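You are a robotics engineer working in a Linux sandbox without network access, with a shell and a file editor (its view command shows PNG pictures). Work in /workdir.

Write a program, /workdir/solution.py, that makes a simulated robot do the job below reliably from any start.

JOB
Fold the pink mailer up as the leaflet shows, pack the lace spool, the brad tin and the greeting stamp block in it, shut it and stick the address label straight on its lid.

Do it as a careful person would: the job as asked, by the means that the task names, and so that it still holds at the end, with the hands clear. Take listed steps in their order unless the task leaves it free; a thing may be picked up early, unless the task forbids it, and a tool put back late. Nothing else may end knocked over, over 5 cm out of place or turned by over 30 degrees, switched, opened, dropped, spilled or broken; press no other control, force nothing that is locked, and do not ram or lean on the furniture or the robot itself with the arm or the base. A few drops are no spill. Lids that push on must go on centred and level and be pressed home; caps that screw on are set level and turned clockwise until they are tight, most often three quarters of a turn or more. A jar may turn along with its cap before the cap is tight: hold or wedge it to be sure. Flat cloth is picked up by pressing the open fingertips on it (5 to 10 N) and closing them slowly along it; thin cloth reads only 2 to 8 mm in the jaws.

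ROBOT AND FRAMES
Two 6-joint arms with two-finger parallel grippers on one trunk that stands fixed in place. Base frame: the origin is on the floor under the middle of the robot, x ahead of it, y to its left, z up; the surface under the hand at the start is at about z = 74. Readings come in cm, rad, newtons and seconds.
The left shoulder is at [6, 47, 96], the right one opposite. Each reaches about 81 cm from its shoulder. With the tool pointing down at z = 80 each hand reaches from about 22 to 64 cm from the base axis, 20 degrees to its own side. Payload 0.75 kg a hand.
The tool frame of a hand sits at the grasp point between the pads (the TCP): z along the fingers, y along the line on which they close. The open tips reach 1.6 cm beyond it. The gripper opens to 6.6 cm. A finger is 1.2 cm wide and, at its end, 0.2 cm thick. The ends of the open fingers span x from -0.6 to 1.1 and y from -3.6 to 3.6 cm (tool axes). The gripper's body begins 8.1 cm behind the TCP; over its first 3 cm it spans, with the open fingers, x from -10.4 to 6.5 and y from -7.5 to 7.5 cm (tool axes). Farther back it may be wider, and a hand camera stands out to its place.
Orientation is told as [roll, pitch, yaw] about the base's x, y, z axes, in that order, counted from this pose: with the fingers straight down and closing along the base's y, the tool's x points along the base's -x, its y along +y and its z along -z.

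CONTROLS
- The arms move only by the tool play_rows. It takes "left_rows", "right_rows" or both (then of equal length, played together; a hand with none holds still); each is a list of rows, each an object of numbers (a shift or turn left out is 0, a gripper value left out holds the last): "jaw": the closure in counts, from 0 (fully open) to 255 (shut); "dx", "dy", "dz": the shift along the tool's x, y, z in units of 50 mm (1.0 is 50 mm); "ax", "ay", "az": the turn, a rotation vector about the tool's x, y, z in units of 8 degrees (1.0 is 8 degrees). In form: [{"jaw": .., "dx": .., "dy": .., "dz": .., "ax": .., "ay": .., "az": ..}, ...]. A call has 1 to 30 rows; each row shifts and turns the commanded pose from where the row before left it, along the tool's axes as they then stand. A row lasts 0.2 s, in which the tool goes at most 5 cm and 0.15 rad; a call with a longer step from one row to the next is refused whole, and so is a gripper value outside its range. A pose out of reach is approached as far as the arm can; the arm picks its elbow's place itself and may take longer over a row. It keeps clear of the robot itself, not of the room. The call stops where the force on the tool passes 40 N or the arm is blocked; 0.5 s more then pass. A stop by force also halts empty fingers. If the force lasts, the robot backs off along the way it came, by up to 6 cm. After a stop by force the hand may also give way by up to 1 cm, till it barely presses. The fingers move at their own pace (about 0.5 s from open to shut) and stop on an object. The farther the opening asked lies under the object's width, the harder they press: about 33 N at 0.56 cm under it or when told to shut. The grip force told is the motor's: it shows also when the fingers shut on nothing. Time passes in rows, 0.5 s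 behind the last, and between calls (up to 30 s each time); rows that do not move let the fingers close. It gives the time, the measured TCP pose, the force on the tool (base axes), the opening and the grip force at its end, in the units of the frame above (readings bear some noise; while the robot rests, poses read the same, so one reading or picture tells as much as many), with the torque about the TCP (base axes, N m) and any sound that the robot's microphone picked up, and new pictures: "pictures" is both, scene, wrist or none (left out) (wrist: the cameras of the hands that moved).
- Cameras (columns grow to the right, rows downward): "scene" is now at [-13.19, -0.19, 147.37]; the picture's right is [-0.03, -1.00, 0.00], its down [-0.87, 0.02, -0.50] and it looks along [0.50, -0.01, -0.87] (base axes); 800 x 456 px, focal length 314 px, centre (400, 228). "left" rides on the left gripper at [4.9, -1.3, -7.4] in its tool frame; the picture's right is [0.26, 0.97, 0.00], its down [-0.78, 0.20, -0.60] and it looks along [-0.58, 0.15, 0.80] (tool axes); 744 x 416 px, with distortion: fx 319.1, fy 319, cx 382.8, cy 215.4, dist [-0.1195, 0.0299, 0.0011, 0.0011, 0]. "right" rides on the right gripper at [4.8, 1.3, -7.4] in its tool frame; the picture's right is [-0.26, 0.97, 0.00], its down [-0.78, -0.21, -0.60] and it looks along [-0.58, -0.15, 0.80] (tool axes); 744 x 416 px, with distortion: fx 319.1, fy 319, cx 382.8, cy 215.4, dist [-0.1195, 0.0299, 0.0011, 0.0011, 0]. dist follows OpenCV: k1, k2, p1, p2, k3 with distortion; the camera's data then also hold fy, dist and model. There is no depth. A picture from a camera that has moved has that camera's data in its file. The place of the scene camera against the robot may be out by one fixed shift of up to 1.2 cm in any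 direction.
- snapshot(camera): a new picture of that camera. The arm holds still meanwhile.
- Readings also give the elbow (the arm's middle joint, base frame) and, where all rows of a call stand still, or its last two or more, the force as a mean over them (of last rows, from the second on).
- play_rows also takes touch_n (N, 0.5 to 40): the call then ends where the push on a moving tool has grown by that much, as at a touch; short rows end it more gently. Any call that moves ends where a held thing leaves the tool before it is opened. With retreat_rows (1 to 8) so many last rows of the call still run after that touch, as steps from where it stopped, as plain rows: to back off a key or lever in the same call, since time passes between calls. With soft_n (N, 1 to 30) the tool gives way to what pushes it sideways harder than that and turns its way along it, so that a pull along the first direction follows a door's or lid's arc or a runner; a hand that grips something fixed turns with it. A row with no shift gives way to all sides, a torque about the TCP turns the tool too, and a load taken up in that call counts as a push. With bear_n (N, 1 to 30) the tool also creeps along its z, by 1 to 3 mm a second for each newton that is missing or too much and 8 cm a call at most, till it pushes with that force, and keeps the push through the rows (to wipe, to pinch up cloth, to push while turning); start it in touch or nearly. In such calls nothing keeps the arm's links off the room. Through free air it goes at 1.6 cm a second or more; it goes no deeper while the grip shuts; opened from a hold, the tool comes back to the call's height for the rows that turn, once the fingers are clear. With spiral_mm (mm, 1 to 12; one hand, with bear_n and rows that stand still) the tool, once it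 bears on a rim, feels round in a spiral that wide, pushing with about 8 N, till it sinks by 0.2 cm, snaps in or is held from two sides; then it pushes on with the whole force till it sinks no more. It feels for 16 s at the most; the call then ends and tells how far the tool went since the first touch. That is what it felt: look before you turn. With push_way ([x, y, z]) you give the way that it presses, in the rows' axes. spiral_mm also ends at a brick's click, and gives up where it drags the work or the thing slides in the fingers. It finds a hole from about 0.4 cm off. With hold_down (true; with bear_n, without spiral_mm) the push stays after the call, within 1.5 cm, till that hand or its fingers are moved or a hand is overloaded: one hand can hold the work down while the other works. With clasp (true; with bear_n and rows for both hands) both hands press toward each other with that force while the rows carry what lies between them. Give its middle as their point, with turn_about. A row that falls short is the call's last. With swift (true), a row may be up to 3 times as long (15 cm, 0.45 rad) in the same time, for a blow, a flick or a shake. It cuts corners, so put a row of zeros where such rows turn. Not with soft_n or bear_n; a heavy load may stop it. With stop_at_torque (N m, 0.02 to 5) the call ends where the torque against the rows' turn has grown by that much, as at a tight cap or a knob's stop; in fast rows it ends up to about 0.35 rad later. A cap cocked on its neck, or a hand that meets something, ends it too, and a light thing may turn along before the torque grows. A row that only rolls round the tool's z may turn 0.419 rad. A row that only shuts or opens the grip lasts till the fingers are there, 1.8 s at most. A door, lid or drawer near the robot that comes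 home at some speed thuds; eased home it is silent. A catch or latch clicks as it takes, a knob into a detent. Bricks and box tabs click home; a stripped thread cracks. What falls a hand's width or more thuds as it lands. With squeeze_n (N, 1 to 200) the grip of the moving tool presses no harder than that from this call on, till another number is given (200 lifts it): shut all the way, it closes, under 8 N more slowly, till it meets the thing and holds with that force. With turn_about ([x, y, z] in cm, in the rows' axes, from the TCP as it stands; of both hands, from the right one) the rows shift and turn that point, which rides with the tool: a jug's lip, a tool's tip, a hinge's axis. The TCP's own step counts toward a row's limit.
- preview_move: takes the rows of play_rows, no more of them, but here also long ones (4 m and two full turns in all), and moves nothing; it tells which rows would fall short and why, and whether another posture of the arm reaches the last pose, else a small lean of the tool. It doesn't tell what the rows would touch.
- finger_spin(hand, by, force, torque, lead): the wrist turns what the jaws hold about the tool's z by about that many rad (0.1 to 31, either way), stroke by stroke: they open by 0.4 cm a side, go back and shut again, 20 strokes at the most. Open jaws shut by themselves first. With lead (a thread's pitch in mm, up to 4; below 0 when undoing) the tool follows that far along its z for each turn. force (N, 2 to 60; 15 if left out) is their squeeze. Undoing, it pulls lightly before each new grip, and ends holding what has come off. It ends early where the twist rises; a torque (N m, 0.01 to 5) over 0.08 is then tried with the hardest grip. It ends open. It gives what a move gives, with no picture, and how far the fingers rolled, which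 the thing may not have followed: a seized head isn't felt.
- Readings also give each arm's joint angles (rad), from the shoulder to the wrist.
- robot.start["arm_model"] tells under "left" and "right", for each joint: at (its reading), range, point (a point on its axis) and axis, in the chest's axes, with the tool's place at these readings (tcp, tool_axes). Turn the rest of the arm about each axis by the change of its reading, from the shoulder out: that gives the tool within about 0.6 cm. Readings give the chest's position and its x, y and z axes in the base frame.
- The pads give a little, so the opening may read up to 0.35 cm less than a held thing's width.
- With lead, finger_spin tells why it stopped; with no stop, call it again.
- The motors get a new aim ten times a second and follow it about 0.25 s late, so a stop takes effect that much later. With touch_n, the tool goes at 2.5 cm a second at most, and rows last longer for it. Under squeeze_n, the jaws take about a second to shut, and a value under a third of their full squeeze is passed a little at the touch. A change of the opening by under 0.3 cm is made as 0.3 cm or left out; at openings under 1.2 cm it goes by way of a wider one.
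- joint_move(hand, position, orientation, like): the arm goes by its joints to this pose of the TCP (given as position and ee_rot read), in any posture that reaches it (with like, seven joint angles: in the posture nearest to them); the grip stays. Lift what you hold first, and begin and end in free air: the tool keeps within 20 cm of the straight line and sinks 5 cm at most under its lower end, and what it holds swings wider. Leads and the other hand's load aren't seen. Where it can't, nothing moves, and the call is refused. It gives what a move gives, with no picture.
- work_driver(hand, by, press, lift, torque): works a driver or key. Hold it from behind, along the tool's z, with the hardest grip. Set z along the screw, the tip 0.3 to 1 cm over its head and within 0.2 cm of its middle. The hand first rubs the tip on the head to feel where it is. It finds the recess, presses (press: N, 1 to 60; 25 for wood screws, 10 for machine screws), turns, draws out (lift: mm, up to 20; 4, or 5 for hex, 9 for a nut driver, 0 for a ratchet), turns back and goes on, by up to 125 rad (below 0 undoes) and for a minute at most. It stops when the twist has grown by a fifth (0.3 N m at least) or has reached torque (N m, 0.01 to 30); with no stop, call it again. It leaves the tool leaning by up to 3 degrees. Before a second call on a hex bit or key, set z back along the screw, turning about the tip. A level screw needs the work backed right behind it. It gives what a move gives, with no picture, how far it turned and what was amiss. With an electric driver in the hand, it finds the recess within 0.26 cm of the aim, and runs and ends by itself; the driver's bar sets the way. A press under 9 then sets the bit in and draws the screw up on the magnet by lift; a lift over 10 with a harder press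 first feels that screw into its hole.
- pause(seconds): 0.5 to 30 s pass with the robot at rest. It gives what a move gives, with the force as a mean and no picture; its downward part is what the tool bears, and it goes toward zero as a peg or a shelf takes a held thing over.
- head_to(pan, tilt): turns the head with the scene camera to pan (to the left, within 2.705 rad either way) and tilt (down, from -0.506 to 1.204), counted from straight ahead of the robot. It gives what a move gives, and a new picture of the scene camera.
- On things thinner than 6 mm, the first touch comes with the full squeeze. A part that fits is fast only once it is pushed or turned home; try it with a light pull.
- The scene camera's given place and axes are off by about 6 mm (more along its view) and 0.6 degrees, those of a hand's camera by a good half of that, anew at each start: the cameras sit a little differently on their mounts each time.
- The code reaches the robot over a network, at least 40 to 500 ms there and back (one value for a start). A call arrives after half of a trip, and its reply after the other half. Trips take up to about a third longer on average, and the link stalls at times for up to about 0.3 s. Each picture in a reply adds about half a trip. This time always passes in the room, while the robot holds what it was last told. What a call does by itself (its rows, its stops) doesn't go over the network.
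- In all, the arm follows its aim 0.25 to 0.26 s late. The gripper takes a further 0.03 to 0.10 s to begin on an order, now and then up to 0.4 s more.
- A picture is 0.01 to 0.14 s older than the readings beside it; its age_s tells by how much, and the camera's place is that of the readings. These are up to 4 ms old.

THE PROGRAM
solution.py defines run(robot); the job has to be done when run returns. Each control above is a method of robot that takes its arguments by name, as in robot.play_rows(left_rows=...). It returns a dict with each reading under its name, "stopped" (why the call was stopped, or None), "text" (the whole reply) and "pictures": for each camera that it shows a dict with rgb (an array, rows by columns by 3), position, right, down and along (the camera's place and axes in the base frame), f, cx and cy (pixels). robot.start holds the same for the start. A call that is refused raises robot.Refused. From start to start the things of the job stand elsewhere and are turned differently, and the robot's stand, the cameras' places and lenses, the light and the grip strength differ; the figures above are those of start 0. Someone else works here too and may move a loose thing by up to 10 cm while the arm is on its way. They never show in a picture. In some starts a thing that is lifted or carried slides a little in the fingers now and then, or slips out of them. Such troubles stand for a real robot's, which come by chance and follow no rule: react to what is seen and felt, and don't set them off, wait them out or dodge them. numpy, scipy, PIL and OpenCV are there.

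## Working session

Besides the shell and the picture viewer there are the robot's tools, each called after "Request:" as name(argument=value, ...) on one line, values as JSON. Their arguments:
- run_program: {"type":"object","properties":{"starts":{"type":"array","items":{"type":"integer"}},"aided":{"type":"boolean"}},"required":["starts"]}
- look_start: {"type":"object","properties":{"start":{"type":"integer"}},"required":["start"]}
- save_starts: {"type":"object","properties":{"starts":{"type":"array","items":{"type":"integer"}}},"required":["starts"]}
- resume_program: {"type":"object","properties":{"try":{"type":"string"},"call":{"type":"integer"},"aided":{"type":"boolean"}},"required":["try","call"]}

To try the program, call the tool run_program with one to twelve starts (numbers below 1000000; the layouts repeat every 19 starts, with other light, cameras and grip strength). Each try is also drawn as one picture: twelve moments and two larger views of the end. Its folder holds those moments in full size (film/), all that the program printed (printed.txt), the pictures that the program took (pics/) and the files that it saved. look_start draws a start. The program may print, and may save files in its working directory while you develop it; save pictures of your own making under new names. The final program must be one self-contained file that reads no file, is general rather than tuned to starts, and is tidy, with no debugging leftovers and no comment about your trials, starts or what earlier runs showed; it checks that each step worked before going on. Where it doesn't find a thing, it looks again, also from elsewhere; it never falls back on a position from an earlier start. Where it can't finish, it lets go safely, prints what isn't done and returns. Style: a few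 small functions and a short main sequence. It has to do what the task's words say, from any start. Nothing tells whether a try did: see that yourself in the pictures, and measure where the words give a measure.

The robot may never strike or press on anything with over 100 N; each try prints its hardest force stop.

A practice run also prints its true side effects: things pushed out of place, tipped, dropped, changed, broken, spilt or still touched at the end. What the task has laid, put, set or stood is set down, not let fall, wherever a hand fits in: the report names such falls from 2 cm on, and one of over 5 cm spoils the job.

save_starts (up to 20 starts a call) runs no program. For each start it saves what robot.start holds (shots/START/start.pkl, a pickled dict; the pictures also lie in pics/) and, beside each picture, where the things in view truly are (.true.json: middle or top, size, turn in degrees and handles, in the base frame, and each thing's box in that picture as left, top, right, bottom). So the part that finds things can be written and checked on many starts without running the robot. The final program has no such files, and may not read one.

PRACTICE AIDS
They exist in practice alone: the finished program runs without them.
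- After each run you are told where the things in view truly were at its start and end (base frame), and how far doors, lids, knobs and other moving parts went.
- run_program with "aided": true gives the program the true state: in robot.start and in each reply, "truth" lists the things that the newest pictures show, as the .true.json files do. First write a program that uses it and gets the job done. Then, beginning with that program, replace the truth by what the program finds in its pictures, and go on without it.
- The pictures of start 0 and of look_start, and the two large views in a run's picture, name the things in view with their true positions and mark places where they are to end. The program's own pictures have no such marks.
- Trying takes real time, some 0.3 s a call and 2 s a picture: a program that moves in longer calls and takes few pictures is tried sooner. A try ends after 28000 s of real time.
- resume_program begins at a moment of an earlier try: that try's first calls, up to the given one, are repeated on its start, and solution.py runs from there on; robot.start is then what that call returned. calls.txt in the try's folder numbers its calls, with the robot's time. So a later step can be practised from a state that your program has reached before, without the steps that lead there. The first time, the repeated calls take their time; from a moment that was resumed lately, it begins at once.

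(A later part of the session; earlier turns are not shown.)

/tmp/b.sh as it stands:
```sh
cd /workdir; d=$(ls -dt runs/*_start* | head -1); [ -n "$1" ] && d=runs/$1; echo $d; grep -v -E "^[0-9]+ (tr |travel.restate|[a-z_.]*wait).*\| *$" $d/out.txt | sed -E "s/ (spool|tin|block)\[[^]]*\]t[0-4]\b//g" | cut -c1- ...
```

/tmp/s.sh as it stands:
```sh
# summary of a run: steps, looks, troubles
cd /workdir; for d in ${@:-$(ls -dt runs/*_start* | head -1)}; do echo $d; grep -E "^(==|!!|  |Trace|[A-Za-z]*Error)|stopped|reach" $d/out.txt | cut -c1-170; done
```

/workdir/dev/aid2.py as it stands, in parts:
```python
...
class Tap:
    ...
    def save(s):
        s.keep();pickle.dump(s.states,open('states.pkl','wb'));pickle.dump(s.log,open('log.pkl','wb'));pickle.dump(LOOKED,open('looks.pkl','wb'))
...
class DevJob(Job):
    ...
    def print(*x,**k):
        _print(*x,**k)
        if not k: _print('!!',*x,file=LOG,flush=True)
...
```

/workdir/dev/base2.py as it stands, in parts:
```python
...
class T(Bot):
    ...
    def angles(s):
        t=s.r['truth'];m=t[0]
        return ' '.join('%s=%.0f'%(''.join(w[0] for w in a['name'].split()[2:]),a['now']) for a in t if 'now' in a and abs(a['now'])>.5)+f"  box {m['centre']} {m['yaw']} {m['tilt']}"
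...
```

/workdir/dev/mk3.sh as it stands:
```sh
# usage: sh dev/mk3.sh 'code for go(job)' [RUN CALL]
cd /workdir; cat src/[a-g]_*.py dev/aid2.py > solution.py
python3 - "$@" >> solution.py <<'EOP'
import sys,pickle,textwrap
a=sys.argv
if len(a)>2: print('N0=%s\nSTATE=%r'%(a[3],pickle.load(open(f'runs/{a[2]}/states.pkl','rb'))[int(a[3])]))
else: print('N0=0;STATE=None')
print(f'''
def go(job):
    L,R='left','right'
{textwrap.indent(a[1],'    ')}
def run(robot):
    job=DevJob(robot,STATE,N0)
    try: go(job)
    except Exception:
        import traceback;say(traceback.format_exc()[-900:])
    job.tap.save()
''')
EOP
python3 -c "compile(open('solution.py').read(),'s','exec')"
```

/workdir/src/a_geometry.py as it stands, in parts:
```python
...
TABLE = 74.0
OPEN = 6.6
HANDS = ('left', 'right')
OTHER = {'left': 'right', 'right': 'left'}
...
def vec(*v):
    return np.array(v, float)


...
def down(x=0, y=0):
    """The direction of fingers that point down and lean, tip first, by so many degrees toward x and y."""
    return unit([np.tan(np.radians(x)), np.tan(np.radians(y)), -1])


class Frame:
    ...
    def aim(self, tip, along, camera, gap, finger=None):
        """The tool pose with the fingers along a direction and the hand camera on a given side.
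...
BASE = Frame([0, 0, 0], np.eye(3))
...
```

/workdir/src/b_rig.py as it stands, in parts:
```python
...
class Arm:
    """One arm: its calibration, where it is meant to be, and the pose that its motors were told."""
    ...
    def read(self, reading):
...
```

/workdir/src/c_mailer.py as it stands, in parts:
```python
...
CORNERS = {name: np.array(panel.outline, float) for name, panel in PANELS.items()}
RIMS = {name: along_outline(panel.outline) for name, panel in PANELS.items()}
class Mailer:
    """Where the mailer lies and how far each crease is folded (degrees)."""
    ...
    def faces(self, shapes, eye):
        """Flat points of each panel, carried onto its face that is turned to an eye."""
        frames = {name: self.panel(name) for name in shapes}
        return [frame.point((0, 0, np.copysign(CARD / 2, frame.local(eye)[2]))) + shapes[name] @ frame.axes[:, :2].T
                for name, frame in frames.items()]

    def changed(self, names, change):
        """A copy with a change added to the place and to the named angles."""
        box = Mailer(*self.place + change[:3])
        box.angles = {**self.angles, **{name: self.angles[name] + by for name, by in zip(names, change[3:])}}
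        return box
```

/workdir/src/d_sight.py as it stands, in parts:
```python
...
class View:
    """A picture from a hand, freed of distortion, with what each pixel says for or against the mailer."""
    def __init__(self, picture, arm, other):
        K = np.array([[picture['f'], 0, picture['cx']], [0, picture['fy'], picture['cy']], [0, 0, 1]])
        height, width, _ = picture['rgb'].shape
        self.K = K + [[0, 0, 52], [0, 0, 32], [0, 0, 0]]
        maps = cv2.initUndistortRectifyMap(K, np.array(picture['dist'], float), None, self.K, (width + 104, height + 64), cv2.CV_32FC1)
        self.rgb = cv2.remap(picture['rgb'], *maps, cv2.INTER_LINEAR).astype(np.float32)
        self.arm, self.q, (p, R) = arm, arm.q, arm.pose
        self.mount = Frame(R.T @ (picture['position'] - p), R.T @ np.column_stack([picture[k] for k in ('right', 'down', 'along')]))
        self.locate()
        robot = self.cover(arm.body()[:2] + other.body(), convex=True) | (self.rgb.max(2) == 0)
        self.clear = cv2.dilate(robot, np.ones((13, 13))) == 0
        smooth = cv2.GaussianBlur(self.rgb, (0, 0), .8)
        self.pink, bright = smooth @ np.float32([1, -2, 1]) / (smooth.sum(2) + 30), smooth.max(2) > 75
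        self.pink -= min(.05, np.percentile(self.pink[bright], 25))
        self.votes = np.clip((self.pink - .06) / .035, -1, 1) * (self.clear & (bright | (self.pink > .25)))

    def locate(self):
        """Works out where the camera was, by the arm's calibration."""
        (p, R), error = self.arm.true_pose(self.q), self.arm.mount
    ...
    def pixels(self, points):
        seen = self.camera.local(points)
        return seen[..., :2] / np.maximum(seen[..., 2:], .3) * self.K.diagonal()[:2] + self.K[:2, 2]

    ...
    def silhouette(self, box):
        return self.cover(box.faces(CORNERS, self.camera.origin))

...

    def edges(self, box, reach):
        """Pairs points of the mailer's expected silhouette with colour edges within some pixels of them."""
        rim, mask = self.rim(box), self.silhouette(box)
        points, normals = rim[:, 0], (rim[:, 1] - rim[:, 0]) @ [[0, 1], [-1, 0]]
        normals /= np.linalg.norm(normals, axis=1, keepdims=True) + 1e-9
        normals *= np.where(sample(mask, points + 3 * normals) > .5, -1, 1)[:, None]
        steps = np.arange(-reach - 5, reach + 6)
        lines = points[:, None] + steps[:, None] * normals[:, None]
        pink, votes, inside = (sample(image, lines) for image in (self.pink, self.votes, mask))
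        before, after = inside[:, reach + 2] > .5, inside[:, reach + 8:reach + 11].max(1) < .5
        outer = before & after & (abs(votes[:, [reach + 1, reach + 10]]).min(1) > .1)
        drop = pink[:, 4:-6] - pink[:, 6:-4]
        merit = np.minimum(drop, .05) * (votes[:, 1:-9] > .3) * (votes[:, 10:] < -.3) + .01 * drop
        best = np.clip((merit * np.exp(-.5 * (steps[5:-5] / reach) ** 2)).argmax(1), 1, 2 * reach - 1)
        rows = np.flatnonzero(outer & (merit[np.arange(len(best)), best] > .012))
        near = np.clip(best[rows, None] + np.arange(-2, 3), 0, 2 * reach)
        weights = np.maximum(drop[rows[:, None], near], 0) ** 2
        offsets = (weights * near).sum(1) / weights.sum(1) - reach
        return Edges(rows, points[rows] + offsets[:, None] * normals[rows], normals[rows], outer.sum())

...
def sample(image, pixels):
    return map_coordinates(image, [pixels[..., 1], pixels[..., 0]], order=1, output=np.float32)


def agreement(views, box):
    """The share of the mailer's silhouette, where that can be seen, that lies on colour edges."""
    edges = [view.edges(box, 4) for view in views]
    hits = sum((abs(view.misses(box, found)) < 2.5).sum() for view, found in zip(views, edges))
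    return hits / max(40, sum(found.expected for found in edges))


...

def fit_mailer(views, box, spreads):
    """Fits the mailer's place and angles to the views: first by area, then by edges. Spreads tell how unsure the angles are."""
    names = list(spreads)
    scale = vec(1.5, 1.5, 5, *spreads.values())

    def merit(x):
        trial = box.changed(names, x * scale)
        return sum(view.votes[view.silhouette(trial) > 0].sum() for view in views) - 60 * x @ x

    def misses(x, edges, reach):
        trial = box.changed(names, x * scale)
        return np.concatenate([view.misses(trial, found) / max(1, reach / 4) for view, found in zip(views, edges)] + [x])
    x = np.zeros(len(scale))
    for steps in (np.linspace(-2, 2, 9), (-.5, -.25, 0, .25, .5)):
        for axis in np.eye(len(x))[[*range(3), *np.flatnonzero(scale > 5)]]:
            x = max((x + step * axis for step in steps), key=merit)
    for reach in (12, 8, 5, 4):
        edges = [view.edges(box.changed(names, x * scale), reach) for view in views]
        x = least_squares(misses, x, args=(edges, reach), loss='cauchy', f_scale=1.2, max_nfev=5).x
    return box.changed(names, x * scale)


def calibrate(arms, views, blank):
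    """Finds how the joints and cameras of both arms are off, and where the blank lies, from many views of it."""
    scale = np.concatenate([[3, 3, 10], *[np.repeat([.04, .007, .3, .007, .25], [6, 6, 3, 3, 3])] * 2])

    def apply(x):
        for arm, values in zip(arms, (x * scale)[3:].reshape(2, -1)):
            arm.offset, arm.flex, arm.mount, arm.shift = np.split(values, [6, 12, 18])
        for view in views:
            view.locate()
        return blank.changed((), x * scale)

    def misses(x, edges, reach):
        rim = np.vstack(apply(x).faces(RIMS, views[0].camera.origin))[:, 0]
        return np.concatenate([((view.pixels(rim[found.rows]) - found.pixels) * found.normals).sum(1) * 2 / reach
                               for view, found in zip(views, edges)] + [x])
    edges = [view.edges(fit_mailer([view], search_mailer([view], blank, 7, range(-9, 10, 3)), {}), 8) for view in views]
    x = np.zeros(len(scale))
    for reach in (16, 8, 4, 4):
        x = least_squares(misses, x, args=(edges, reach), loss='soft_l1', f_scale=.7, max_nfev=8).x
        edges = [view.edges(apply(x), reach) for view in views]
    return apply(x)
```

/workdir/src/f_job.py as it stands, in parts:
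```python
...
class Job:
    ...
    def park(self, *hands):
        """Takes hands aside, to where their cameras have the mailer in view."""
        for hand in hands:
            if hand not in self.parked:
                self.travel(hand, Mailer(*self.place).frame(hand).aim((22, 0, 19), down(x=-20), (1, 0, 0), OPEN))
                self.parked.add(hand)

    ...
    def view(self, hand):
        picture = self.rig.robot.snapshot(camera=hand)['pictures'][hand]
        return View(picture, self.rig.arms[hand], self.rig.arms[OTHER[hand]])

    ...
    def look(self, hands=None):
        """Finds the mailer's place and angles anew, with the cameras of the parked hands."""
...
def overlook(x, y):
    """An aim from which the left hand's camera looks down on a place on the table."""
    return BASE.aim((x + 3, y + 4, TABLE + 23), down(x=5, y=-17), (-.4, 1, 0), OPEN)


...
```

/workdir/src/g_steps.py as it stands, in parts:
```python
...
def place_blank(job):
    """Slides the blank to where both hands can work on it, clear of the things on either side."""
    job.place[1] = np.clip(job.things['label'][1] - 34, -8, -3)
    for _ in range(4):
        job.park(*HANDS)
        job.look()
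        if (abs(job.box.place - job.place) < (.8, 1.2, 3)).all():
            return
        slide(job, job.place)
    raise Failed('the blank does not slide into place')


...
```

Request:
run_program(starts=[0], aided=true)

```text
start 0: the program ran to its end; ended at 910 s after 403 calls; force stops 0; side effects: none; picture: runs/075_start0/film.png
truly, at the start (base frame, cm): pink mailer middle [31.5, -7.0, 74.1], turned -54.0 degrees; lace spool middle [28.0, 34.5, 75.3], turned 88.0 degrees; pink mailer inside top [31.9, -6.8, 74.3], turned -54.0 degrees; brad tin middle [27.6, 25.1, 75.3], turned -92.0 degrees; greeting stamp block middle [32.8, 29.6, 75.3], turned -92.0 degrees; address label middle [39.6, 29.4, 82.0], turned -92.0 degrees; pink mailer back wall middle [38.6, -1.8, 74.1], turned to -0.0 degrees (shut 90.0, open 0.0); pink mailer left back ear middle [31.7, 7.4, 74.1], turned to 0.0 degrees (shut 90.0, open 0.0); pink mailer lid middle [45.6, 3.3, 74.1], turned to -0.0 degrees (shut 90.0, open 0.0); pink mailer left outer wall middle [24.1, 3.0, 74.1], turned to -0.0 degrees (shut 90.0, open 0.0); pink mailer right back ear middle [45.3, -11.1, 74.1], turned to 0.0 degrees (shut 90.0, open 0.0); pink mailer front wall middle [24.5, -12.2, 74.1], turned to 0.0 degrees (shut 90.0, open 0.0); pink mailer left lid wing middle [39.4, 11.8, 74.1], turned to 0.0 degrees (shut 90.0, open 0.0); pink mailer right outer wall middle [39.0, -17.1, 74.1], turned to -0.0 degrees (shut 90.0, open 0.0); pink mailer left wall top middle [22.1, 5.8, 74.1], turned to 0.0 degrees (shut 90.0, open 0.0); pink mailer right lid wing middle [51.9, -5.1, 74.1], turned to 0.0 degrees (shut 90.0, open 0.0)
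truly, at the end (base frame, cm): pink mailer middle [39.0, 0.0, 74.1], turned -90.0 degrees; lace spool middle [28.0, 34.5, 75.3], turned 88.0 degrees; pink mailer inside top [39.4, 0.0, 74.3], turned -90.0 degrees; brad tin middle [27.6, 25.1, 75.3], turned -92.0 degrees; greeting stamp block middle [32.8, 29.6, 75.3], turned -92.0 degrees; address label middle [39.6, 29.4, 82.0], turned -92.0 degrees; pink mailer right lid wing middle [44.8, -10.5, 86.0], turned to 0.1 degrees (shut 90.0, open 0.0); pink mailer left lid wing middle [44.7, 10.6, 86.0], turned to 0.1 degrees (shut 90.0, open 0.0); label feeder middle [43.7, 29.3, 78.2], turned -92.0 degrees; pink mailer right wall top middle [39.0, -9.0, 80.5], turned to 87.4 degrees (shut 90.0, open 0.0); pink mailer left wall top middle [38.9, 9.0, 80.4], turned to 90.8 degrees (shut 90.0, open 0.0); pink mailer right outer wall middle [39.1, -9.4, 77.3], turned to 89.6 degrees (shut 90.0, open 0.0); pink mailer left outer wall middle [38.9, 9.4, 77.3], turned to 89.6 degrees (shut 90.0, open 0.0); brown project board middle [37.6, 29.5, 74.2], turned -92.0 degrees; pink mailer right inner wall middle [39.0, -8.6, 77.4], turned to 91.9 degrees (shut 90.0, open 0.0); pink mailer right front ear middle [35.9, -9.0, 77.1], turned to 89.5 degrees (shut 90.0, open 0.0)
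truly, parts that move: pink mailer back wall turns from 90 (shut) to 0 (open) degrees: -0 at the start, -0 to 89.3 on the way, 89.3 at the end; pink mailer left back ear turns from 90 (shut) to 0 (open) degrees: 0 at the start, 0 to 158.2 on the way, 89.5 at the end; pink mailer lid turns from 90 (shut) to 0 (open) degrees: -0 at the start, -0 to -0 on the way, -0 at the end; pink mailer left outer wall turns from 90 (shut) to 0 (open) degrees: -0 at the start, -0 to 90.4 on the way, 89.6 at the end; pink mailer right back ear turns from 90 (shut) to 0 (open) degrees: 0 at the start, 0 to 156.2 on the way, 89.5 at the end; pink mailer front wall turns from 90 (shut) to 0 (open) degrees: 0 at the start, 0 to 154.9 on the way, 90.6 at the end; pink mailer left lid wing turns from 90 (shut) to 0 (open) degrees: 0 at the start, 0 to 0.2 on the way, 0.1 at the end; pink mailer right outer wall turns from 90 (shut) to 0 (open) degrees: -0 at the start, -0 to 90.4 on the way, 89.6 at the end
packing the stamp block: the brad tin is nowhere to be seen
packing the stamp block: the stamp block is nowhere to be seen
packing the stamp block: the stamp block is nowhere to be seen
packing the stamp block: the brad tin is nowhere to be seen
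NOT DONE packing the stamp block
```

```bash
cd /workdir && sh /tmp/s.sh
```

```text
runs/075_start0
== 0 finding the blank from call 0
  40 glance label False
  42 glance label [0.1 -0.2 0 359.5]
== 1 sliding it into place from call 42
  45 look lr a0.96 [-0.1 -0.1 0.3] 
  49 look lr a0.78 [-0.1 -0.1 0.3] 
  57 look lr a0.99 [-0.2 0 -0.5] 
  61 look lr a0.83 [-0.1 0 -0.6] 
  69 look lr a0.98 [-0.2 -0.1 0.2] 
  73 look lr a0.80 [-0.1 -0.1 0.2] 
  81 look lr a0.98 [-0.2 -0.1 -0.1] 
== 2 the front wall from call 81
  83 look lr a0.98 [-0.2 -0.1 -0.1] 
  85 look lr a0.98 [-0.2 -0.1 -0.1] 
  87 look r a0.98 [-0.2 -0.2 -0.1] 
  90 look r a0.98 [-0.2 -0.2 -0.1] 
  99 look r a0.99 [-0.2 -0.2 0] fw=19/19
  101 look r a1.00 [-0.2 -0.1 0] 
  104 look r a0.99 [-0.2 -0.1 0] 
  112 look r a0.95 [-0.2 -0.1 0] fw=93/93 lfe=-30/-32 rfe=-32/-32
== 3 the right front ear from call 112
  114 look r a0.97 [-0.2 -0.1 0] 
  116 look r a0.96 [-0.2 -0.1 0] 
  119 look r a0.97 [-0.2 -0.2 0] 
  125 look r a0.96 [-0.2 -0.2 0.1] fw=82/81 rfe=92/86
== 4 the right back ear from call 125
  127 look r a0.97 [-0.2 -0.1 0.1] 
  129 look r a0.97 [-0.2 -0.1 0.1] 
  132 look r a0.95 [-0.2 -0.1 0] 
  139 look r a0.90 [-0.2 -0.1 0.1] rbe=24/23
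  146 look r a0.97 [-0.1 -0.2 0.2] rbe=169/90
== 5 the left front ear from call 146
  150 look lr a0.92 [-0.2 -0.1 -0.4] rbe=168/90
  152 look l a0.86 [-0.2 -0.1 -0.3] rbe=168/90
  155 look l a0.84 [-0.1 -0.1 -0.2] rbe=168/90
  161 look l a0.83 [-0.2 0 -0.4] fw=82/82 lfe=115/87 rbe=168/90
== 6 the left back ear from call 161
  163 look l a0.87 [-0.2 0 -0.4] lfe=115/87 rbe=167/90
  165 look l a0.87 [-0.2 -0.1 -0.4] lfe=115/87 rbe=167/90
  168 look l a0.98 [-0.3 0 -0.4] lfe=115/87 rbe=167/90
  175 look l a0.91 [-0.2 0.1 0.2] lfe=116/87 lbe=25/24 rbe=167/90
  182 look l a0.98 [-0.2 0.1 0.2] lfe=117/87 lbe=172/92 rbe=167/90
== 7 squaring the front wall from call 182
  184 look l a0.89 [-0.2 0.1 0.3] lfe=117/87 lbe=172/92 rbe=167/90
  186 look l a0.88 [-0.2 0.1 0.3] lfe=117/87 lbe=172/92 rbe=167/90
  189 look l a0.97 [-0.2 0.1 0.2] lfe=117/87 lbe=172/92 rbe=167/90
  198 look lr a0.88 [-0.2 -0.1 0.4] fw=93/92 lfe=73/87 lbe=171/92 rbe=166/90
== 8 the back wall and left side from call 198
  200 look lr a0.88 [-0.2 -0.1 0.4] lfe=73/87 lbe=169/92 rbe=165/90
  202 look r a0.89 [-0.2 -0.1 0.3] lfe=72/87 lbe=169/92 rbe=165/90
  205 look r a0.85 [-0.2 -0.1 -0.7] lfe=72/87 lbe=169/92 rbe=165/90
  214 look r a0.86 [-0.1 -0.3 0.2] bw=30/29 lfe=72/87 lbe=169/92 rbe=164/90
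  224 look l a0.75 [-0.1 -0.1 0.1] bw=87/87 lfe=71/87 lbe=168/92 rbe=164/91
  226 look l a0.72 [-0.1 -0.2 0.1] lfe=69/87 lbe=167/92 rbe=164/91
  235 look l a0.77 [0 -0.2 0.4] lfe=69/90 lbe=167/92 low=45/43 rbe=164/94
  248 look l a0.71 [0 -0.1 -0.4] rbe=164/96
== 9 the right side from call 248
  249 look l a0.71 [0 0 -0.3] rbe=164/96
  256 look r a0.89 [0.1 -0.1 -0.8] rfe=77/85 rbe=164/90
  265 look r a0.94 [0.1 -0.1 -0.6] rfe=75/90 rbe=163/90 row=45/43
  278 look r a0.81 [0.1 -0.1 -1.2] 
== 10 packing the stamp block from call 283
  285 glance stamp block False
  287 glance stamp block False
  289 glance stamp block False
  291 glance stamp block False
  293 glance stamp block False
  295 glance stamp block [0 -0.2 0 180.5]
  297 glance brad tin False
  299 glance brad tin False
  301 glance brad tin False
  303 glance brad tin False
  305 glance brad tin False
  307 glance brad tin False
  309 glance brad tin False
  311 glance brad tin False
  313 glance brad tin False
  315 glance brad tin False
!! packing the stamp block: the brad tin is nowhere to be seen
  321 glance stamp block False
  323 glance stamp block False
  325 glance stamp block False
  327 glance stamp block False
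  329 glance stamp block False
  331 glance stamp block False
  333 glance stamp block False
  335 glance stamp block False
  337 glance stamp block False
  339 glance stamp block False
!! packing the stamp block: the stamp block is nowhere to be seen
  345 glance stamp block False
  347 glance stamp block False
  349 glance stamp block False
  351 glance stamp block False
  353 glance stamp block False
  355 glance stamp block False
  357 glance stamp block False
  359 glance stamp block False
  361 glance stamp block False
  363 glance stamp block False
!! packing the stamp block: the stamp block is nowhere to be seen
  369 glance stamp block False
  371 glance stamp block False
  373 glance stamp block False
  375 glance stamp block False
  377 glance stamp block False
  379 glance stamp block [0 -0.2 0 183]
  381 glance brad tin False
  383 glance brad tin False
  385 glance brad tin False
  387 glance brad tin False
  389 glance brad tin False
  391 glance brad tin False
  393 glance brad tin False
  395 glance brad tin False
  397 glance brad tin False
  399 glance brad tin False
!! packing the stamp block: the brad tin is nowhere to be seen
!! NOT DONE packing the stamp block
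```

```bash
cd /workdir && cat dev/vis.py; sh /tmp/b.sh 075_start0 500 | sed -n 18,62p
```

```text
import glob,pickle,time,sys
exec(''.join(open(f).read() for f in sorted(glob.glob('/workdir/src/[a-z]_*.py'))))
np.set_printoptions(precision=2,suppress=True,linewidth=170)
from PIL import Image
def load(run):
    _,shots=pickle.load(open(f'/workdir/runs/{run}/shots.pkl','rb'));arms={h:Arm(h,shots[0][2]) for h in HANDS};views=[]
    for h,r,last in shots:
        for a in arms.values(): a.read(last)
        views.append(View(r['pictures'][h],arms[h],arms[OTHER[h]]))
    return arms,views
def draw(view,box=None,votes=False,reach=4):
    im=view.rgb.copy();im[~view.clear]=im[~view.clear]*.6+(0,0,60)
    if votes: im=np.dstack([128+127*view.votes]*3)
    im=np.ascontiguousarray(im.astype(np.uint8))
    if box is not None:
        for f in box.faces(CORNERS,view.camera.origin): cv2.polylines(im,[np.int32(16*np.clip(view.pixels(f),-1e4,1e4))],True,(0,90,255),1,cv2.LINE_AA,4)
        for p in view.edges(box,reach).pixels: cv2.circle(im,np.int32(16*p),24,(0,200,0),-1,cv2.LINE_AA,4)
    return im
def sheet(ims,cols=4,w=470):
    h=int(w*ims[0].shape[0]/ims[0].shape[1]);S=np.zeros((h*((len(ims)+cols-1)//cols),w*cols,3),np.uint8)
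    for k,i in enumerate(ims):
        i=cv2.resize(i,(w,h),interpolation=cv2.INTER_AREA);cv2.putText(i,str(k),(3,14),0,.5,(0,255,0));S[k//cols*h:k//cols*h+h,k%cols*w:k%cols*w+w]=i
    Image.fromarray(S).save('/workdir/v/a.png')
65 slide.both l [10.9 11.4 2.4] e[0 0 -0.1] F[-5 3 -4] w0.0 r [10.8 7.4 2.5] e[0 0 0] F[-3 5 -4] w0.0 |  box[37.7 -5.2 -87 0] 
  69 look lr a0.98 [-0.2 -0.1 0.2] 
  73 look lr a0.80 [-0.1 -0.1 0.2] 
74 slide.both l [10.4 9.7 0.7] e[-0.6 0.7 1.6] F[10 -8 20] w0.0 r [10.8 9.8 0.5] e[-0.2 0.8 1.4] F[9 -12 22] w0.0 |  box[38.2 -5.5 -86 0] 
75 slide.both l [10.1 10 0.8] e[-0.9 0.6 1.6] F[8 -7 17] w0.0 r [11 9.4 0.5] e[0 1.2 1.4] F[-2 7 4] w0.0 |  box[38.1 -5.4 -88 0] 
76 slide.both l [10.8 9.3 0.8] e[-1 0.5 1.7] F[-6 4 4] w0.0 r [10.7 8.1 0.5] e[-0.2 1.1 1.4] F[-3 6 4] w0.0 |  box[37.5 -4.9 -89 0] 
77 slide.both l [11 9.4 2.5] e[0 0 0] F[-4 4 -4] w0.0 r [11 8.1 2.5] e[0 0 0] F[-3 4 -3] w0.0 |  
  81 look lr a0.98 [-0.2 -0.1 -0.1] 
== 2 the front wall from call 81
  83 look lr a0.98 [-0.2 -0.1 -0.1] 
  85 look lr a0.98 [-0.2 -0.1 -0.1] 
  87 look r a0.98 [-0.2 -0.2 -0.1] 
89 repin.pin l [4.7 2.1 0.7] e[-1.4 1.1 2.8] F[-3 1 22] w0.0 |  
  90 look r a0.98 [-0.2 -0.2 -0.1] 
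92 fold_front_wall.pry r [-3.5 -9.9 0.4] e[0 -0.2 0.6] F[6 -4 20] w6.6 |  
93 fold_front_wall.pry r [-3.5 -8.6 0.3] e[-0.7 -2.1 0] F[8 -9 6] w6.6 |  
94 pry.both l [5 2 0.7] e[-0.6 3.9 3.7] F[-5 10 22] w0.0 r [-3.4 -8.6 0.3] e[-1.8 -4.6 -0.6] F[-2 -13 -3] w6.6 |  
95 fold_front_wall.pry r [-3.4 -6.7 4.8] e[-2.3 -4.1 0.3] F[4 -15 6] w6.6 | fw=46 
96 pry.both l [4.9 2 0.7] e[-1.4 1 2.8] F[1 -1 10] w0.0 r [-3.6 -10.2 5.1] e[0 0 0.1] F[-6 2 -2] w6.6 | fw=19 
98 repin.unpin l [7.8 1.9 5.8] e[0 -0.1 -0.1] F[-4 4 -3] w0.0 |  
  99 look r a0.99 [-0.2 -0.2 0] fw=19/19
  101 look r a1.00 [-0.2 -0.1 0] 
103 repin.pin l [1.8 2.3 0.7] e[-1 2.2 3.3] F[-2 3 20] w0.0 |  box[37.7 -5.1 -89 0] 
  104 look r a0.99 [-0.2 -0.1 0] 
107 fold_front_wall.fold_flat r [3.3 0.7 4.2] e[-1 -0.8 0.2] F[5 -7 8] w6.6 | fw=137 rfe=-3 lfe=-3 
108 fold_front_wall.fold_flat r [3.3 1.3 3.5] e[-0.8 -0.6 0.6] F[2 -7 15] w6.6 | fw=151 rfe=-43 lfe=-43 
109 fold_flat.wait | fw=155 rfe=-59 lfe=-59 
110 fold_front_wall.fold_flat r [3.5 -4.8 8.8] e[0 0 0.1] F[-2 4 -3] w6.6 | fw=93 rfe=-32 lfe=-32 
  112 look r a0.95 [-0.2 -0.1 0] fw=93/93 lfe=-30/-32 rfe=-32/-32
== 3 the right front ear from call 112
113 repin.unpin l [4.8 2.1 5.7] e[0.1 0 -0.1] F[-5 5 -3] w0.0 |  
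  114 look r a0.97 [-0.2 -0.1 0] 
  116 look r a0.96 [-0.2 -0.1 0] 
118 repin.pin l [1.1 -2.7 0.6] e[-1.5 1.2 3.2] F[3 -1 24] w0.0 |  
  119 look r a0.97 [-0.2 -0.2 0] 
121 fold_front_ear.sweep_front_ear r [5.9 -2.9 3.8] e[0.3 0.2 -0.1] F[5 -2 3] w0.0 | fw=87 rfe=150 
123 fold_front_ear.sweep_front_ear r [10.5 -2.7 8.1] e[-0.1 0.1 0.1] F[0 0 -2] w0.0 | fw=81 rfe=86 
  125 look r a0.96 [-0.2 -0.2 0.1] fw=82/81 rfe=92/86
== 4 the right back ear from call 125
126 repin.unpin l [3.3 -2.6 6] e[0.1 0.1 -0.1] F[-6 4 -3] w0.0 |  
  127 look r a0.97 [-0.2 -0.1 0.1] 
  129 look r a0.97 [-0.2 -0.1 0.1] 
131 repin.pin l [1.6 8.4 0.7] e[-1.1 1.3 3.3] F[-6 6 20] w0.0 |  
  132 look r a0.95 [-0.2 -0.1 0] 
134 fold_back_ear.pry r [11.9 7.9 0.3] e[0 -0.1 0.5] F[3 -5 13] w6.6 |  
```

```bash
cd /workdir && sh /tmp/b.sh 075_start0 500 | sed -n 5,17p; cat > dev/vis.py <<'E'
import glob,pickle,time,sys
exec(''.join(open(f).read() for f in sorted(glob.glob('/workdir/src/[a-g]_*.py'))))
np.set_printoptions(precision=2,suppress=True,linewidth=170)
from PIL import Image
def short(n): return ''.join(w[0] for w in n.split())
class Rec: pass
def looks(run,ns=None):
    """list of views with .n .box (estimate before) .truth .unsure .things"""
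    out=[]
    for d in pickle.load(open(f'/workdir/runs/{run}/looks.pkl','rb')):
        if ns is not None and d['n'] not in ns: continue
        arms={}
        for h in HANDS: arms[h]=Arm.__new__(Arm);arms[h].__dict__=dict(d['arms'][h])
        pic=dict(d['pic']);pic['rgb']=cv2.imdecode(pic['rgb'],1)
        v=View(pic,arms[d['hand']],arms[OTHER[d['hand']]]);v.n=d['n'];v.hand=d['hand'];v.unsure=d['unsure'];v.things=d['things'];v.pic=pic;v.other=arms[OTHER[d['hand']]]
        v.box=Mailer(0,0,0);v.box.__dict__=pickle.loads(d['box'])
        T=d['ang'];v.truth=None
        if 'box' in T:
            v.truth=Mailer(*T['box'][:3]);v.truth.angles.update({n:a for n,a in T.items() if n!='box'})
        out.append(v)
    return out
def draw(view,box=None,votes=False,reach=4):
    im=view.rgb.copy();im[~view.clear]=im[~view.clear]*.6+(0,0,60)
    if votes: im=np.dstack([128+127*view.votes]*3)
    im=np.ascontiguousarray(im.astype(np.uint8))
    if box is not None:
        for f in box.faces(CORNERS,view.camera.origin): cv2.polylines(im,[np.int32(16*np.clip(view.pixels(f),-1e4,1e4))],True,(0,90,255),1,cv2.LINE_AA,4)
        if reach:
            for p in view.edges(box,reach).pixels: cv2.circle(im,np.int32(16*p),24,(0,200,0),-1,cv2.LINE_AA,4)
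    return im
def sheet(ims,cols=4,w=470,labels=None):
    h=int(w*ims[0].shape[0]/ims[0].shape[1]);S=np.zeros((h*((len(ims)+cols-1)//cols),w*cols,3),np.uint8)
    for k,i in enumerate(ims):
        i=cv2.resize(i,(w,h),interpolation=cv2.INTER_AREA);cv2.putText(i,str(labels[k] if labels else k),(3,14),0,.5,(0,255,0));S[k//cols*h:k//cols*h+h,k%cols*w:k%cols*w+w]=i
    Image.fromarray(S).save('/workdir/v/a.png')
E
python3 - <<'E'
exec(open('dev/vis.py').read())
V=looks('075_start0',[146,161,224,285,295,297])
sheet([draw(v,v.truth if v.n<280 else None,reach=0) for v in V],2,848,[v.n for v in V])
E
```

```text
  42 glance label [0.1 -0.2 0 359.5]
== 1 sliding it into place from call 42
  45 look lr a0.96 [-0.1 -0.1 0.3] 
  49 look lr a0.78 [-0.1 -0.1 0.3] 
50 slide.both l [10.3 9 0.7] e[-0.7 0 1.5] F[20 2 29] w0.0 r [11.3 9.8 0.5] e[0.3 0.8 1.3] F[3 -10 20] w0.0 |  box[32.4 -7.4 -51 0] 
51 slide.both l [0.8 18 0.7] e[-1 -1.8 1.6] F[9 -5 16] w0.0 r [16 7.7 0.5] e[0.1 0.8 1.4] F[0 6 4] w0.0 |  box[37 -7 -78 0] 
52 slide.both l [1.6 19.7 0.8] e[-1.2 -2 1.7] F[-5 -4 6] w0.0 r [15.8 7.1 0.5] e[0 1 1.4] F[0 7 3] w0.0 |  box[36.9 -6.6 -80 0] 
53 slide.both l [2 20 2.5] e[0.1 0.1 0] F[-6 1 -4] w0.0 r [15.9 6.7 2.4] e[0.1 -0.1 -0.1] F[0 4 -2] w0.0 |  box[37.2 -6.6 -79 0] 
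  57 look lr a0.99 [-0.2 0 -0.5] 
  61 look lr a0.83 [-0.1 0 -0.6] 
62 slide.both l [10.3 9.5 0.7] e[-0.7 0.5 1.6] F[12 -6 20] w0.0 r [11 9.8 0.4] e[0 0.7 1.3] F[7 -12 23] w0.0 |  box[37.8 -6.8 -78 0] 
63 slide.both l [9.4 10.9 0.8] e[-1.5 -0.5 1.6] F[8 -9 19] w0.0 r [11.4 8.8 0.5] e[0.7 1.3 1.4] F[1 6 4] w0.0 |  box[38.1 -6.6 -83 0] 
64 slide.both l [10.6 11.3 0.8] e[-1.7 -0.7 1.7] F[-7 1 5] w0.0 r [10.3 7.3 0.5] e[0.3 1.2 1.4] F[-2 6 4] w0.0 |  box[37.4 -5.3 -87 0] 
```

View /workdir/v/a.png

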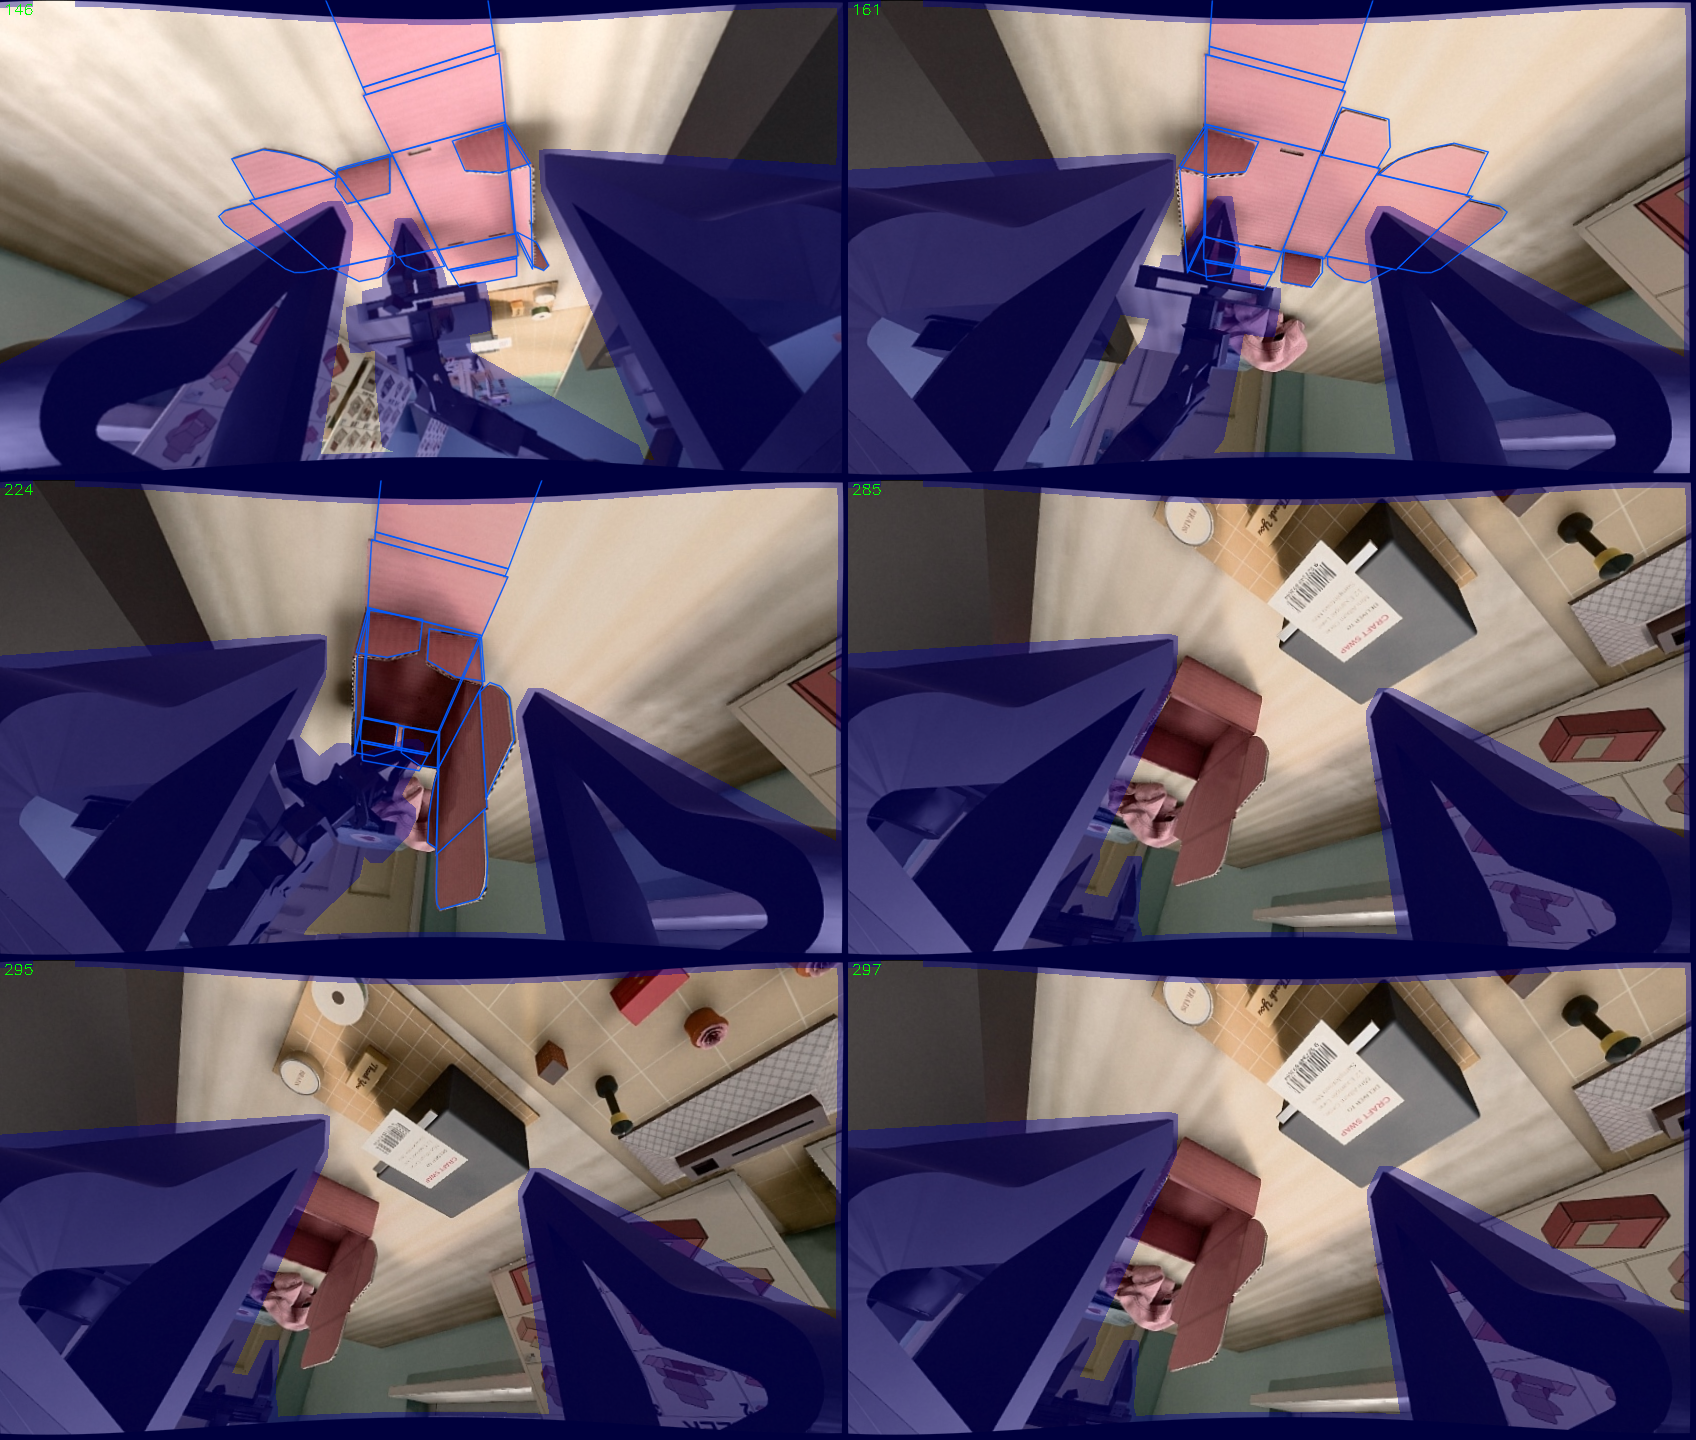

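```bash
cd /workdir && python3 - <<'E'
p='src/d_sight.py';s=open(p).read()
s=s.replace('''        self.votes = np.clip((self.pink - .06) / .035, -1, 1) * (self.clear & (bright | (self.pink > .25)))
''','''        self.votes = np.clip((self.pink - .06) / .035, -1, 1) * (self.clear & (bright | (self.pink > .25)))
        slope = squared_slope(self.rgb, 1.3) * self.clear
        self.lines = slope / (abs(slope) + .025 ** 2)
''')
s=s.replace('''    def edges(self, box, reach):
''','''    def outline_match(self, box, name):
        """How many points of a panel's outline lie on a line of the picture that runs their way."""
        rim = self.pixels(box.faces({name: RIMS[name]}, self.camera.origin)[0])
        lines = sample(self.lines.real, rim[:, 0]) + 1j * sample(self.lines.imag, rim[:, 0])
        return -(lines * np.exp(-2j * np.angle((rim[:, 1] - rim[:, 0]) @ [1, 1j]))).real.sum()

    def edges(self, box, reach):
''')
s=s.replace('''def agreement(views, box):''','''def squared_slope(rgb, blur):
    """The slope of a picture's brightness as complex numbers, squared so that both signs of a line count alike."""
    light = cv2.GaussianBlur(np.log(rgb + 10), (0, 0), blur)
    return ((np.gradient(light, axis=1) + 1j * np.gradient(light, axis=0)) ** 2).mean(2)


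def agreement(views, box):''')
a=s.index('def fit_mailer');b=s.index('def calibrate')
s=s[:a]+'''def fit_mailer(views, box, spreads):
    """Fits the mailer's place and angles to the views: first by area, then by edges. Spreads tell how unsure the angles are."""
    names = list(spreads)
    scale = vec(1.5, 1.5, 5, *spreads.values())
    axes, unknown = np.eye(len(scale)), np.flatnonzero(scale > 5)

    def merit(x, *outlined):
        trial = box.changed(names, x * scale)
        area = sum(view.votes[view.silhouette(trial) > 0].sum() for view in views)
        return area + 30 * sum(view.outline_match(trial, name) for view in views for name in outlined) - 60 * x @ x

    def settle(start, reach):
        edges = [view.edges(box.changed(names, start * scale), reach) for view in views]

        def misses(x):
            trial = box.changed(names, x * scale)
            pixels = [view.misses(trial, found) / max(1, reach / 4) for view, found in zip(views, edges)]
            return np.concatenate(pixels + [x[:3], ((x - start) * scale)[3:] / 2])
        return least_squares(misses, start, loss='cauchy', f_scale=1.2, max_nfev=5).x
    x = np.zeros(len(scale))
    for steps in (np.linspace(-2, 2, 9), (-.5, -.25, 0, .25, .5)):
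        for i in 0, 1, 2, *unknown:
            x = max((x + step * axes[i] for step in steps), key=merit)
    x = settle(settle(x, 12), 8)
    for i in unknown:
        x = max((x + (step - x[i]) * axes[i] for step in np.arange(-2, 2, 1.5 / scale[i])), key=lambda x: merit(x, names[i - 3]))
    return box.changed(names, settle(settle(x, 5), 4) * scale)


'''+s[b:]
open(p,'w').write(s)
p='src/f_job.py';s=open(p).read()
s=s.replace("return BASE.aim((x + 3, y + 4, TABLE + 23), down(x=5, y=-17), (-.4, 1, 0), OPEN)","return BASE.aim((x, y + 4, TABLE + 23), down(), (0, 1, 0), OPEN)")
open(p,'w').write(s)
p='src/g_steps.py';s=open(p).read()
s=s.replace("""    for _ in range(4):
        job.park(*HANDS)
        job.look()
        if (abs""","""    for _ in range(6):
        job.park(*HANDS)
        job.look()
        if (abs""")
open(p,'w').write(s)
E
cat > /tmp/t1.py <<'E'
exec(open('dev/vis.py').read())
import itertools
V=looks(sys.argv[1])
G={}
for v in V:
    if max(v.unsure.values(),default=0)>3: G.setdefault((tuple(v.box.place),tuple(v.box.angles.values())),[]).append(v)
for vs in G.values():
    v=vs[0];sp={n:s for n,s in v.unsure.items() if s};box=v.box
    for n in box.angles:
        if sp.get(n,0)<=3: box.angles[n]=v.truth.angles[n]
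    t=time.time();b=fit_mailer(vs,box,sp)
    print(v.n,''.join(u.hand[0] for u in vs),f'{time.time()-t:.1f}s a{agreement(vs,b):.2f}',b.place-v.truth.place,*[f'{short(n)}={b.angles[n]:.0f}/{v.truth.angles[n]:.0f}' for n in sp if sp[n]>3 or abs(b.angles[n]-v.truth.angles[n])>3])
E
python3 /tmp/t1.py 075_start0
```

```text
99 r 0.3s a0.94 [-0.25 -0.18 -0.08] fw=19/19
112 r 0.7s a0.97 [-0.2  -0.15  0.03] fw=94/93 lfe=-30/-32 rfe=-33/-32
125 r 0.5s a0.97 [-0.19 -0.21  0.07] fw=82/81 rfe=90/86
139 r 0.4s a0.90 [-0.21 -0.13  0.09] rbe=25/23
146 r 0.4s a0.95 [-0.11 -0.13  0.13] rbe=94/90
161 l 0.6s a0.97 [-0.2  -0.02 -0.38] fw=83/82 lfe=95/87
175 l 0.4s a0.94 [-0.19  0.08  0.26] lbe=24/24
182 l 0.4s a1.00 [-0.19  0.04  0.34] lbe=96/92
197 lr 0.5s a0.97 [-0.18 -0.05  0.36] fw=93/92
214 r 0.4s a0.97 [-0.13 -0.19  0.13] bw=30/29
224 l 0.4s a0.88 [-0.12 -0.15  0.07] bw=87/87
235 l 0.5s a0.87 [-0.07 -0.22  0.38] low=43/43
265 r 0.4s a0.94 [ 0.06  0.04 -0.52] row=43/43
```

```bash
cd /workdir && sh dev/mk3.sh "job.box.angles.update({n:90 for n in job.box.angles if 'ear' in n}); steps(job,10)" 075_start0 283
```

```text
(no output)
```

Request:
resume_program(try="075_start0", call=283, aided=true)

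```text
start 0: the program ran to its end; ended at 724 s after 6 calls; force stops 0; side effects: none; picture: runs/076_start0/film.png
truly, at the start (base frame, cm): pink mailer middle [31.5, -7.0, 74.1], turned -54.0 degrees; lace spool middle [28.0, 34.5, 75.3], turned 88.0 degrees; pink mailer inside top [31.9, -6.8, 74.3], turned -54.0 degrees; brad tin middle [27.6, 25.1, 75.3], turned -92.0 degrees; greeting stamp block middle [32.8, 29.6, 75.3], turned -92.0 degrees; address label middle [39.6, 29.4, 82.0], turned -92.0 degrees; pink mailer back wall middle [38.6, -1.8, 74.1], turned to -0.0 degrees (shut 90.0, open 0.0); pink mailer left back ear middle [31.7, 7.4, 74.1], turned to 0.0 degrees (shut 90.0, open 0.0); pink mailer lid middle [45.6, 3.3, 74.1], turned to -0.0 degrees (shut 90.0, open 0.0); pink mailer left outer wall middle [24.1, 3.0, 74.1], turned to -0.0 degrees (shut 90.0, open 0.0); pink mailer right back ear middle [45.3, -11.1, 74.1], turned to 0.0 degrees (shut 90.0, open 0.0); pink mailer front wall middle [24.5, -12.2, 74.1], turned to 0.0 degrees (shut 90.0, open 0.0); pink mailer left lid wing middle [39.4, 11.8, 74.1], turned to 0.0 degrees (shut 90.0, open 0.0); pink mailer right outer wall middle [39.0, -17.1, 74.1], turned to -0.0 degrees (shut 90.0, open 0.0); pink mailer left wall top middle [22.1, 5.8, 74.1], turned to 0.0 degrees (shut 90.0, open 0.0); pink mailer right lid wing middle [51.9, -5.1, 74.1], turned to 0.0 degrees (shut 90.0, open 0.0)
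truly, at the end (base frame, cm): pink mailer middle [39.0, 0.0, 74.1], turned -90.0 degrees; lace spool middle [28.0, 34.5, 75.3], turned 88.0 degrees; pink mailer inside top [39.4, 0.0, 74.3], turned -90.0 degrees; brad tin middle [27.6, 25.1, 75.3], turned -92.0 degrees; greeting stamp block middle [32.8, 29.6, 75.3], turned -92.0 degrees; address label middle [39.6, 29.4, 82.0], turned -92.0 degrees; pink mailer right lid wing middle [44.8, -10.5, 86.0], turned to 0.1 degrees (shut 90.0, open 0.0); pink mailer right wall top middle [39.0, -9.0, 80.5], turned to 87.4 degrees (shut 90.0, open 0.0); pink mailer right outer wall middle [39.1, -9.4, 77.3], turned to 89.6 degrees (shut 90.0, open 0.0); pink mailer right inner wall middle [39.0, -8.6, 77.4], turned to 91.9 degrees (shut 90.0, open 0.0); pink mailer right back ear middle [42.2, -9.0, 77.2], turned to 89.5 degrees (shut 90.0, open 0.0); pink mailer tuck flap middle [44.9, 0.0, 94.2], turned to -0.0 degrees (shut 90.0, open 0.0); pink mailer lid middle [44.8, 0.0, 85.9], turned to -0.0 degrees (shut 90.0, open 0.0); label feeder middle [43.7, 29.3, 78.2], turned -92.0 degrees; brown project board middle [37.6, 29.5, 74.2], turned -92.0 degrees; pink t-shirt middle [45.8, -40.4, 77.3], its own corners (two of the hem, then the upper outer ends) [[43.4, -43.3, 74.1], [44.4, -37.4, 74.1], [42.8, -31.5, 74.1], [50.4, -45.0, 74.1]], the middle of its top edge [47.2, -37.7, 80.0], 19% lying open
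truly, parts that move: pink mailer back wall turns from 90 (shut) to 0 (open) degrees: -0 at the start, -0 to 89.3 on the way, 89.3 at the end; pink mailer left back ear turns from 90 (shut) to 0 (open) degrees: 0 at the start, 0 to 158.2 on the way, 89.5 at the end; pink mailer lid turns from 90 (shut) to 0 (open) degrees: -0 at the start, -0 to -0 on the way, -0 at the end; pink mailer left outer wall turns from 90 (shut) to 0 (open) degrees: -0 at the start, -0 to 90.4 on the way, 89.6 at the end; pink mailer right back ear turns from 90 (shut) to 0 (open) degrees: 0 at the start, 0 to 156.2 on the way, 89.5 at the end; pink mailer front wall turns from 90 (shut) to 0 (open) degrees: 0 at the start, 0 to 154.9 on the way, 90.6 at the end; pink mailer left lid wing turns from 90 (shut) to 0 (open) degrees: 0 at the start, 0 to 0.2 on the way, 0.1 at the end; pink mailer right outer wall turns from 90 (shut) to 0 (open) degrees: -0 at the start, -0 to 90.4 on the way, 89.6 at the end
```

```bash
cd /workdir && sh /tmp/s.sh | uniq -f3 | head -120
```

```text
runs/076_start0
== 10 packing the stamp block from call 283
  285 glance stamp block [0 0 0 181.5]
  287 glance brad tin [0 0.1 0 92]
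  289 glance lace spool [-0.1 0 0 -88]
  289 look  a0.00 [-0.5 0 0] 
  File "solution.py", line 1567, in steps
    if not carry_out(job,*step): print('NOT DONE',step[0]);return
           ~~~~~~~~~^^^^^^^^^^^
  File "solution.py", line 1469, in carry_out
    step(job, *arguments)
  File "solution.py", line 1398, in pack
    job.look()
  File "solution.py", line 1544, in look
    try: return Job.look(s,hands)
  File "solution.py", line 1214, in look
    afar = fit_mailer(views, search_mailer(views, box, 12, range(-32, 33, 8)), spreads)
                             ~~~~~~~~~~~~~^^^^^^^^^^^^^^^^^^^^^^^^^^^^^^^^^^^
  File "solution.py", line 569, in search_mailer
    points = np.vstack(box.changed((), vec(0, 0, spin)).faces(inner, views[0].camera.origin)) + grid[:, None]
                                                                     ~~~~~^^^
IndexError: list index out of range
```

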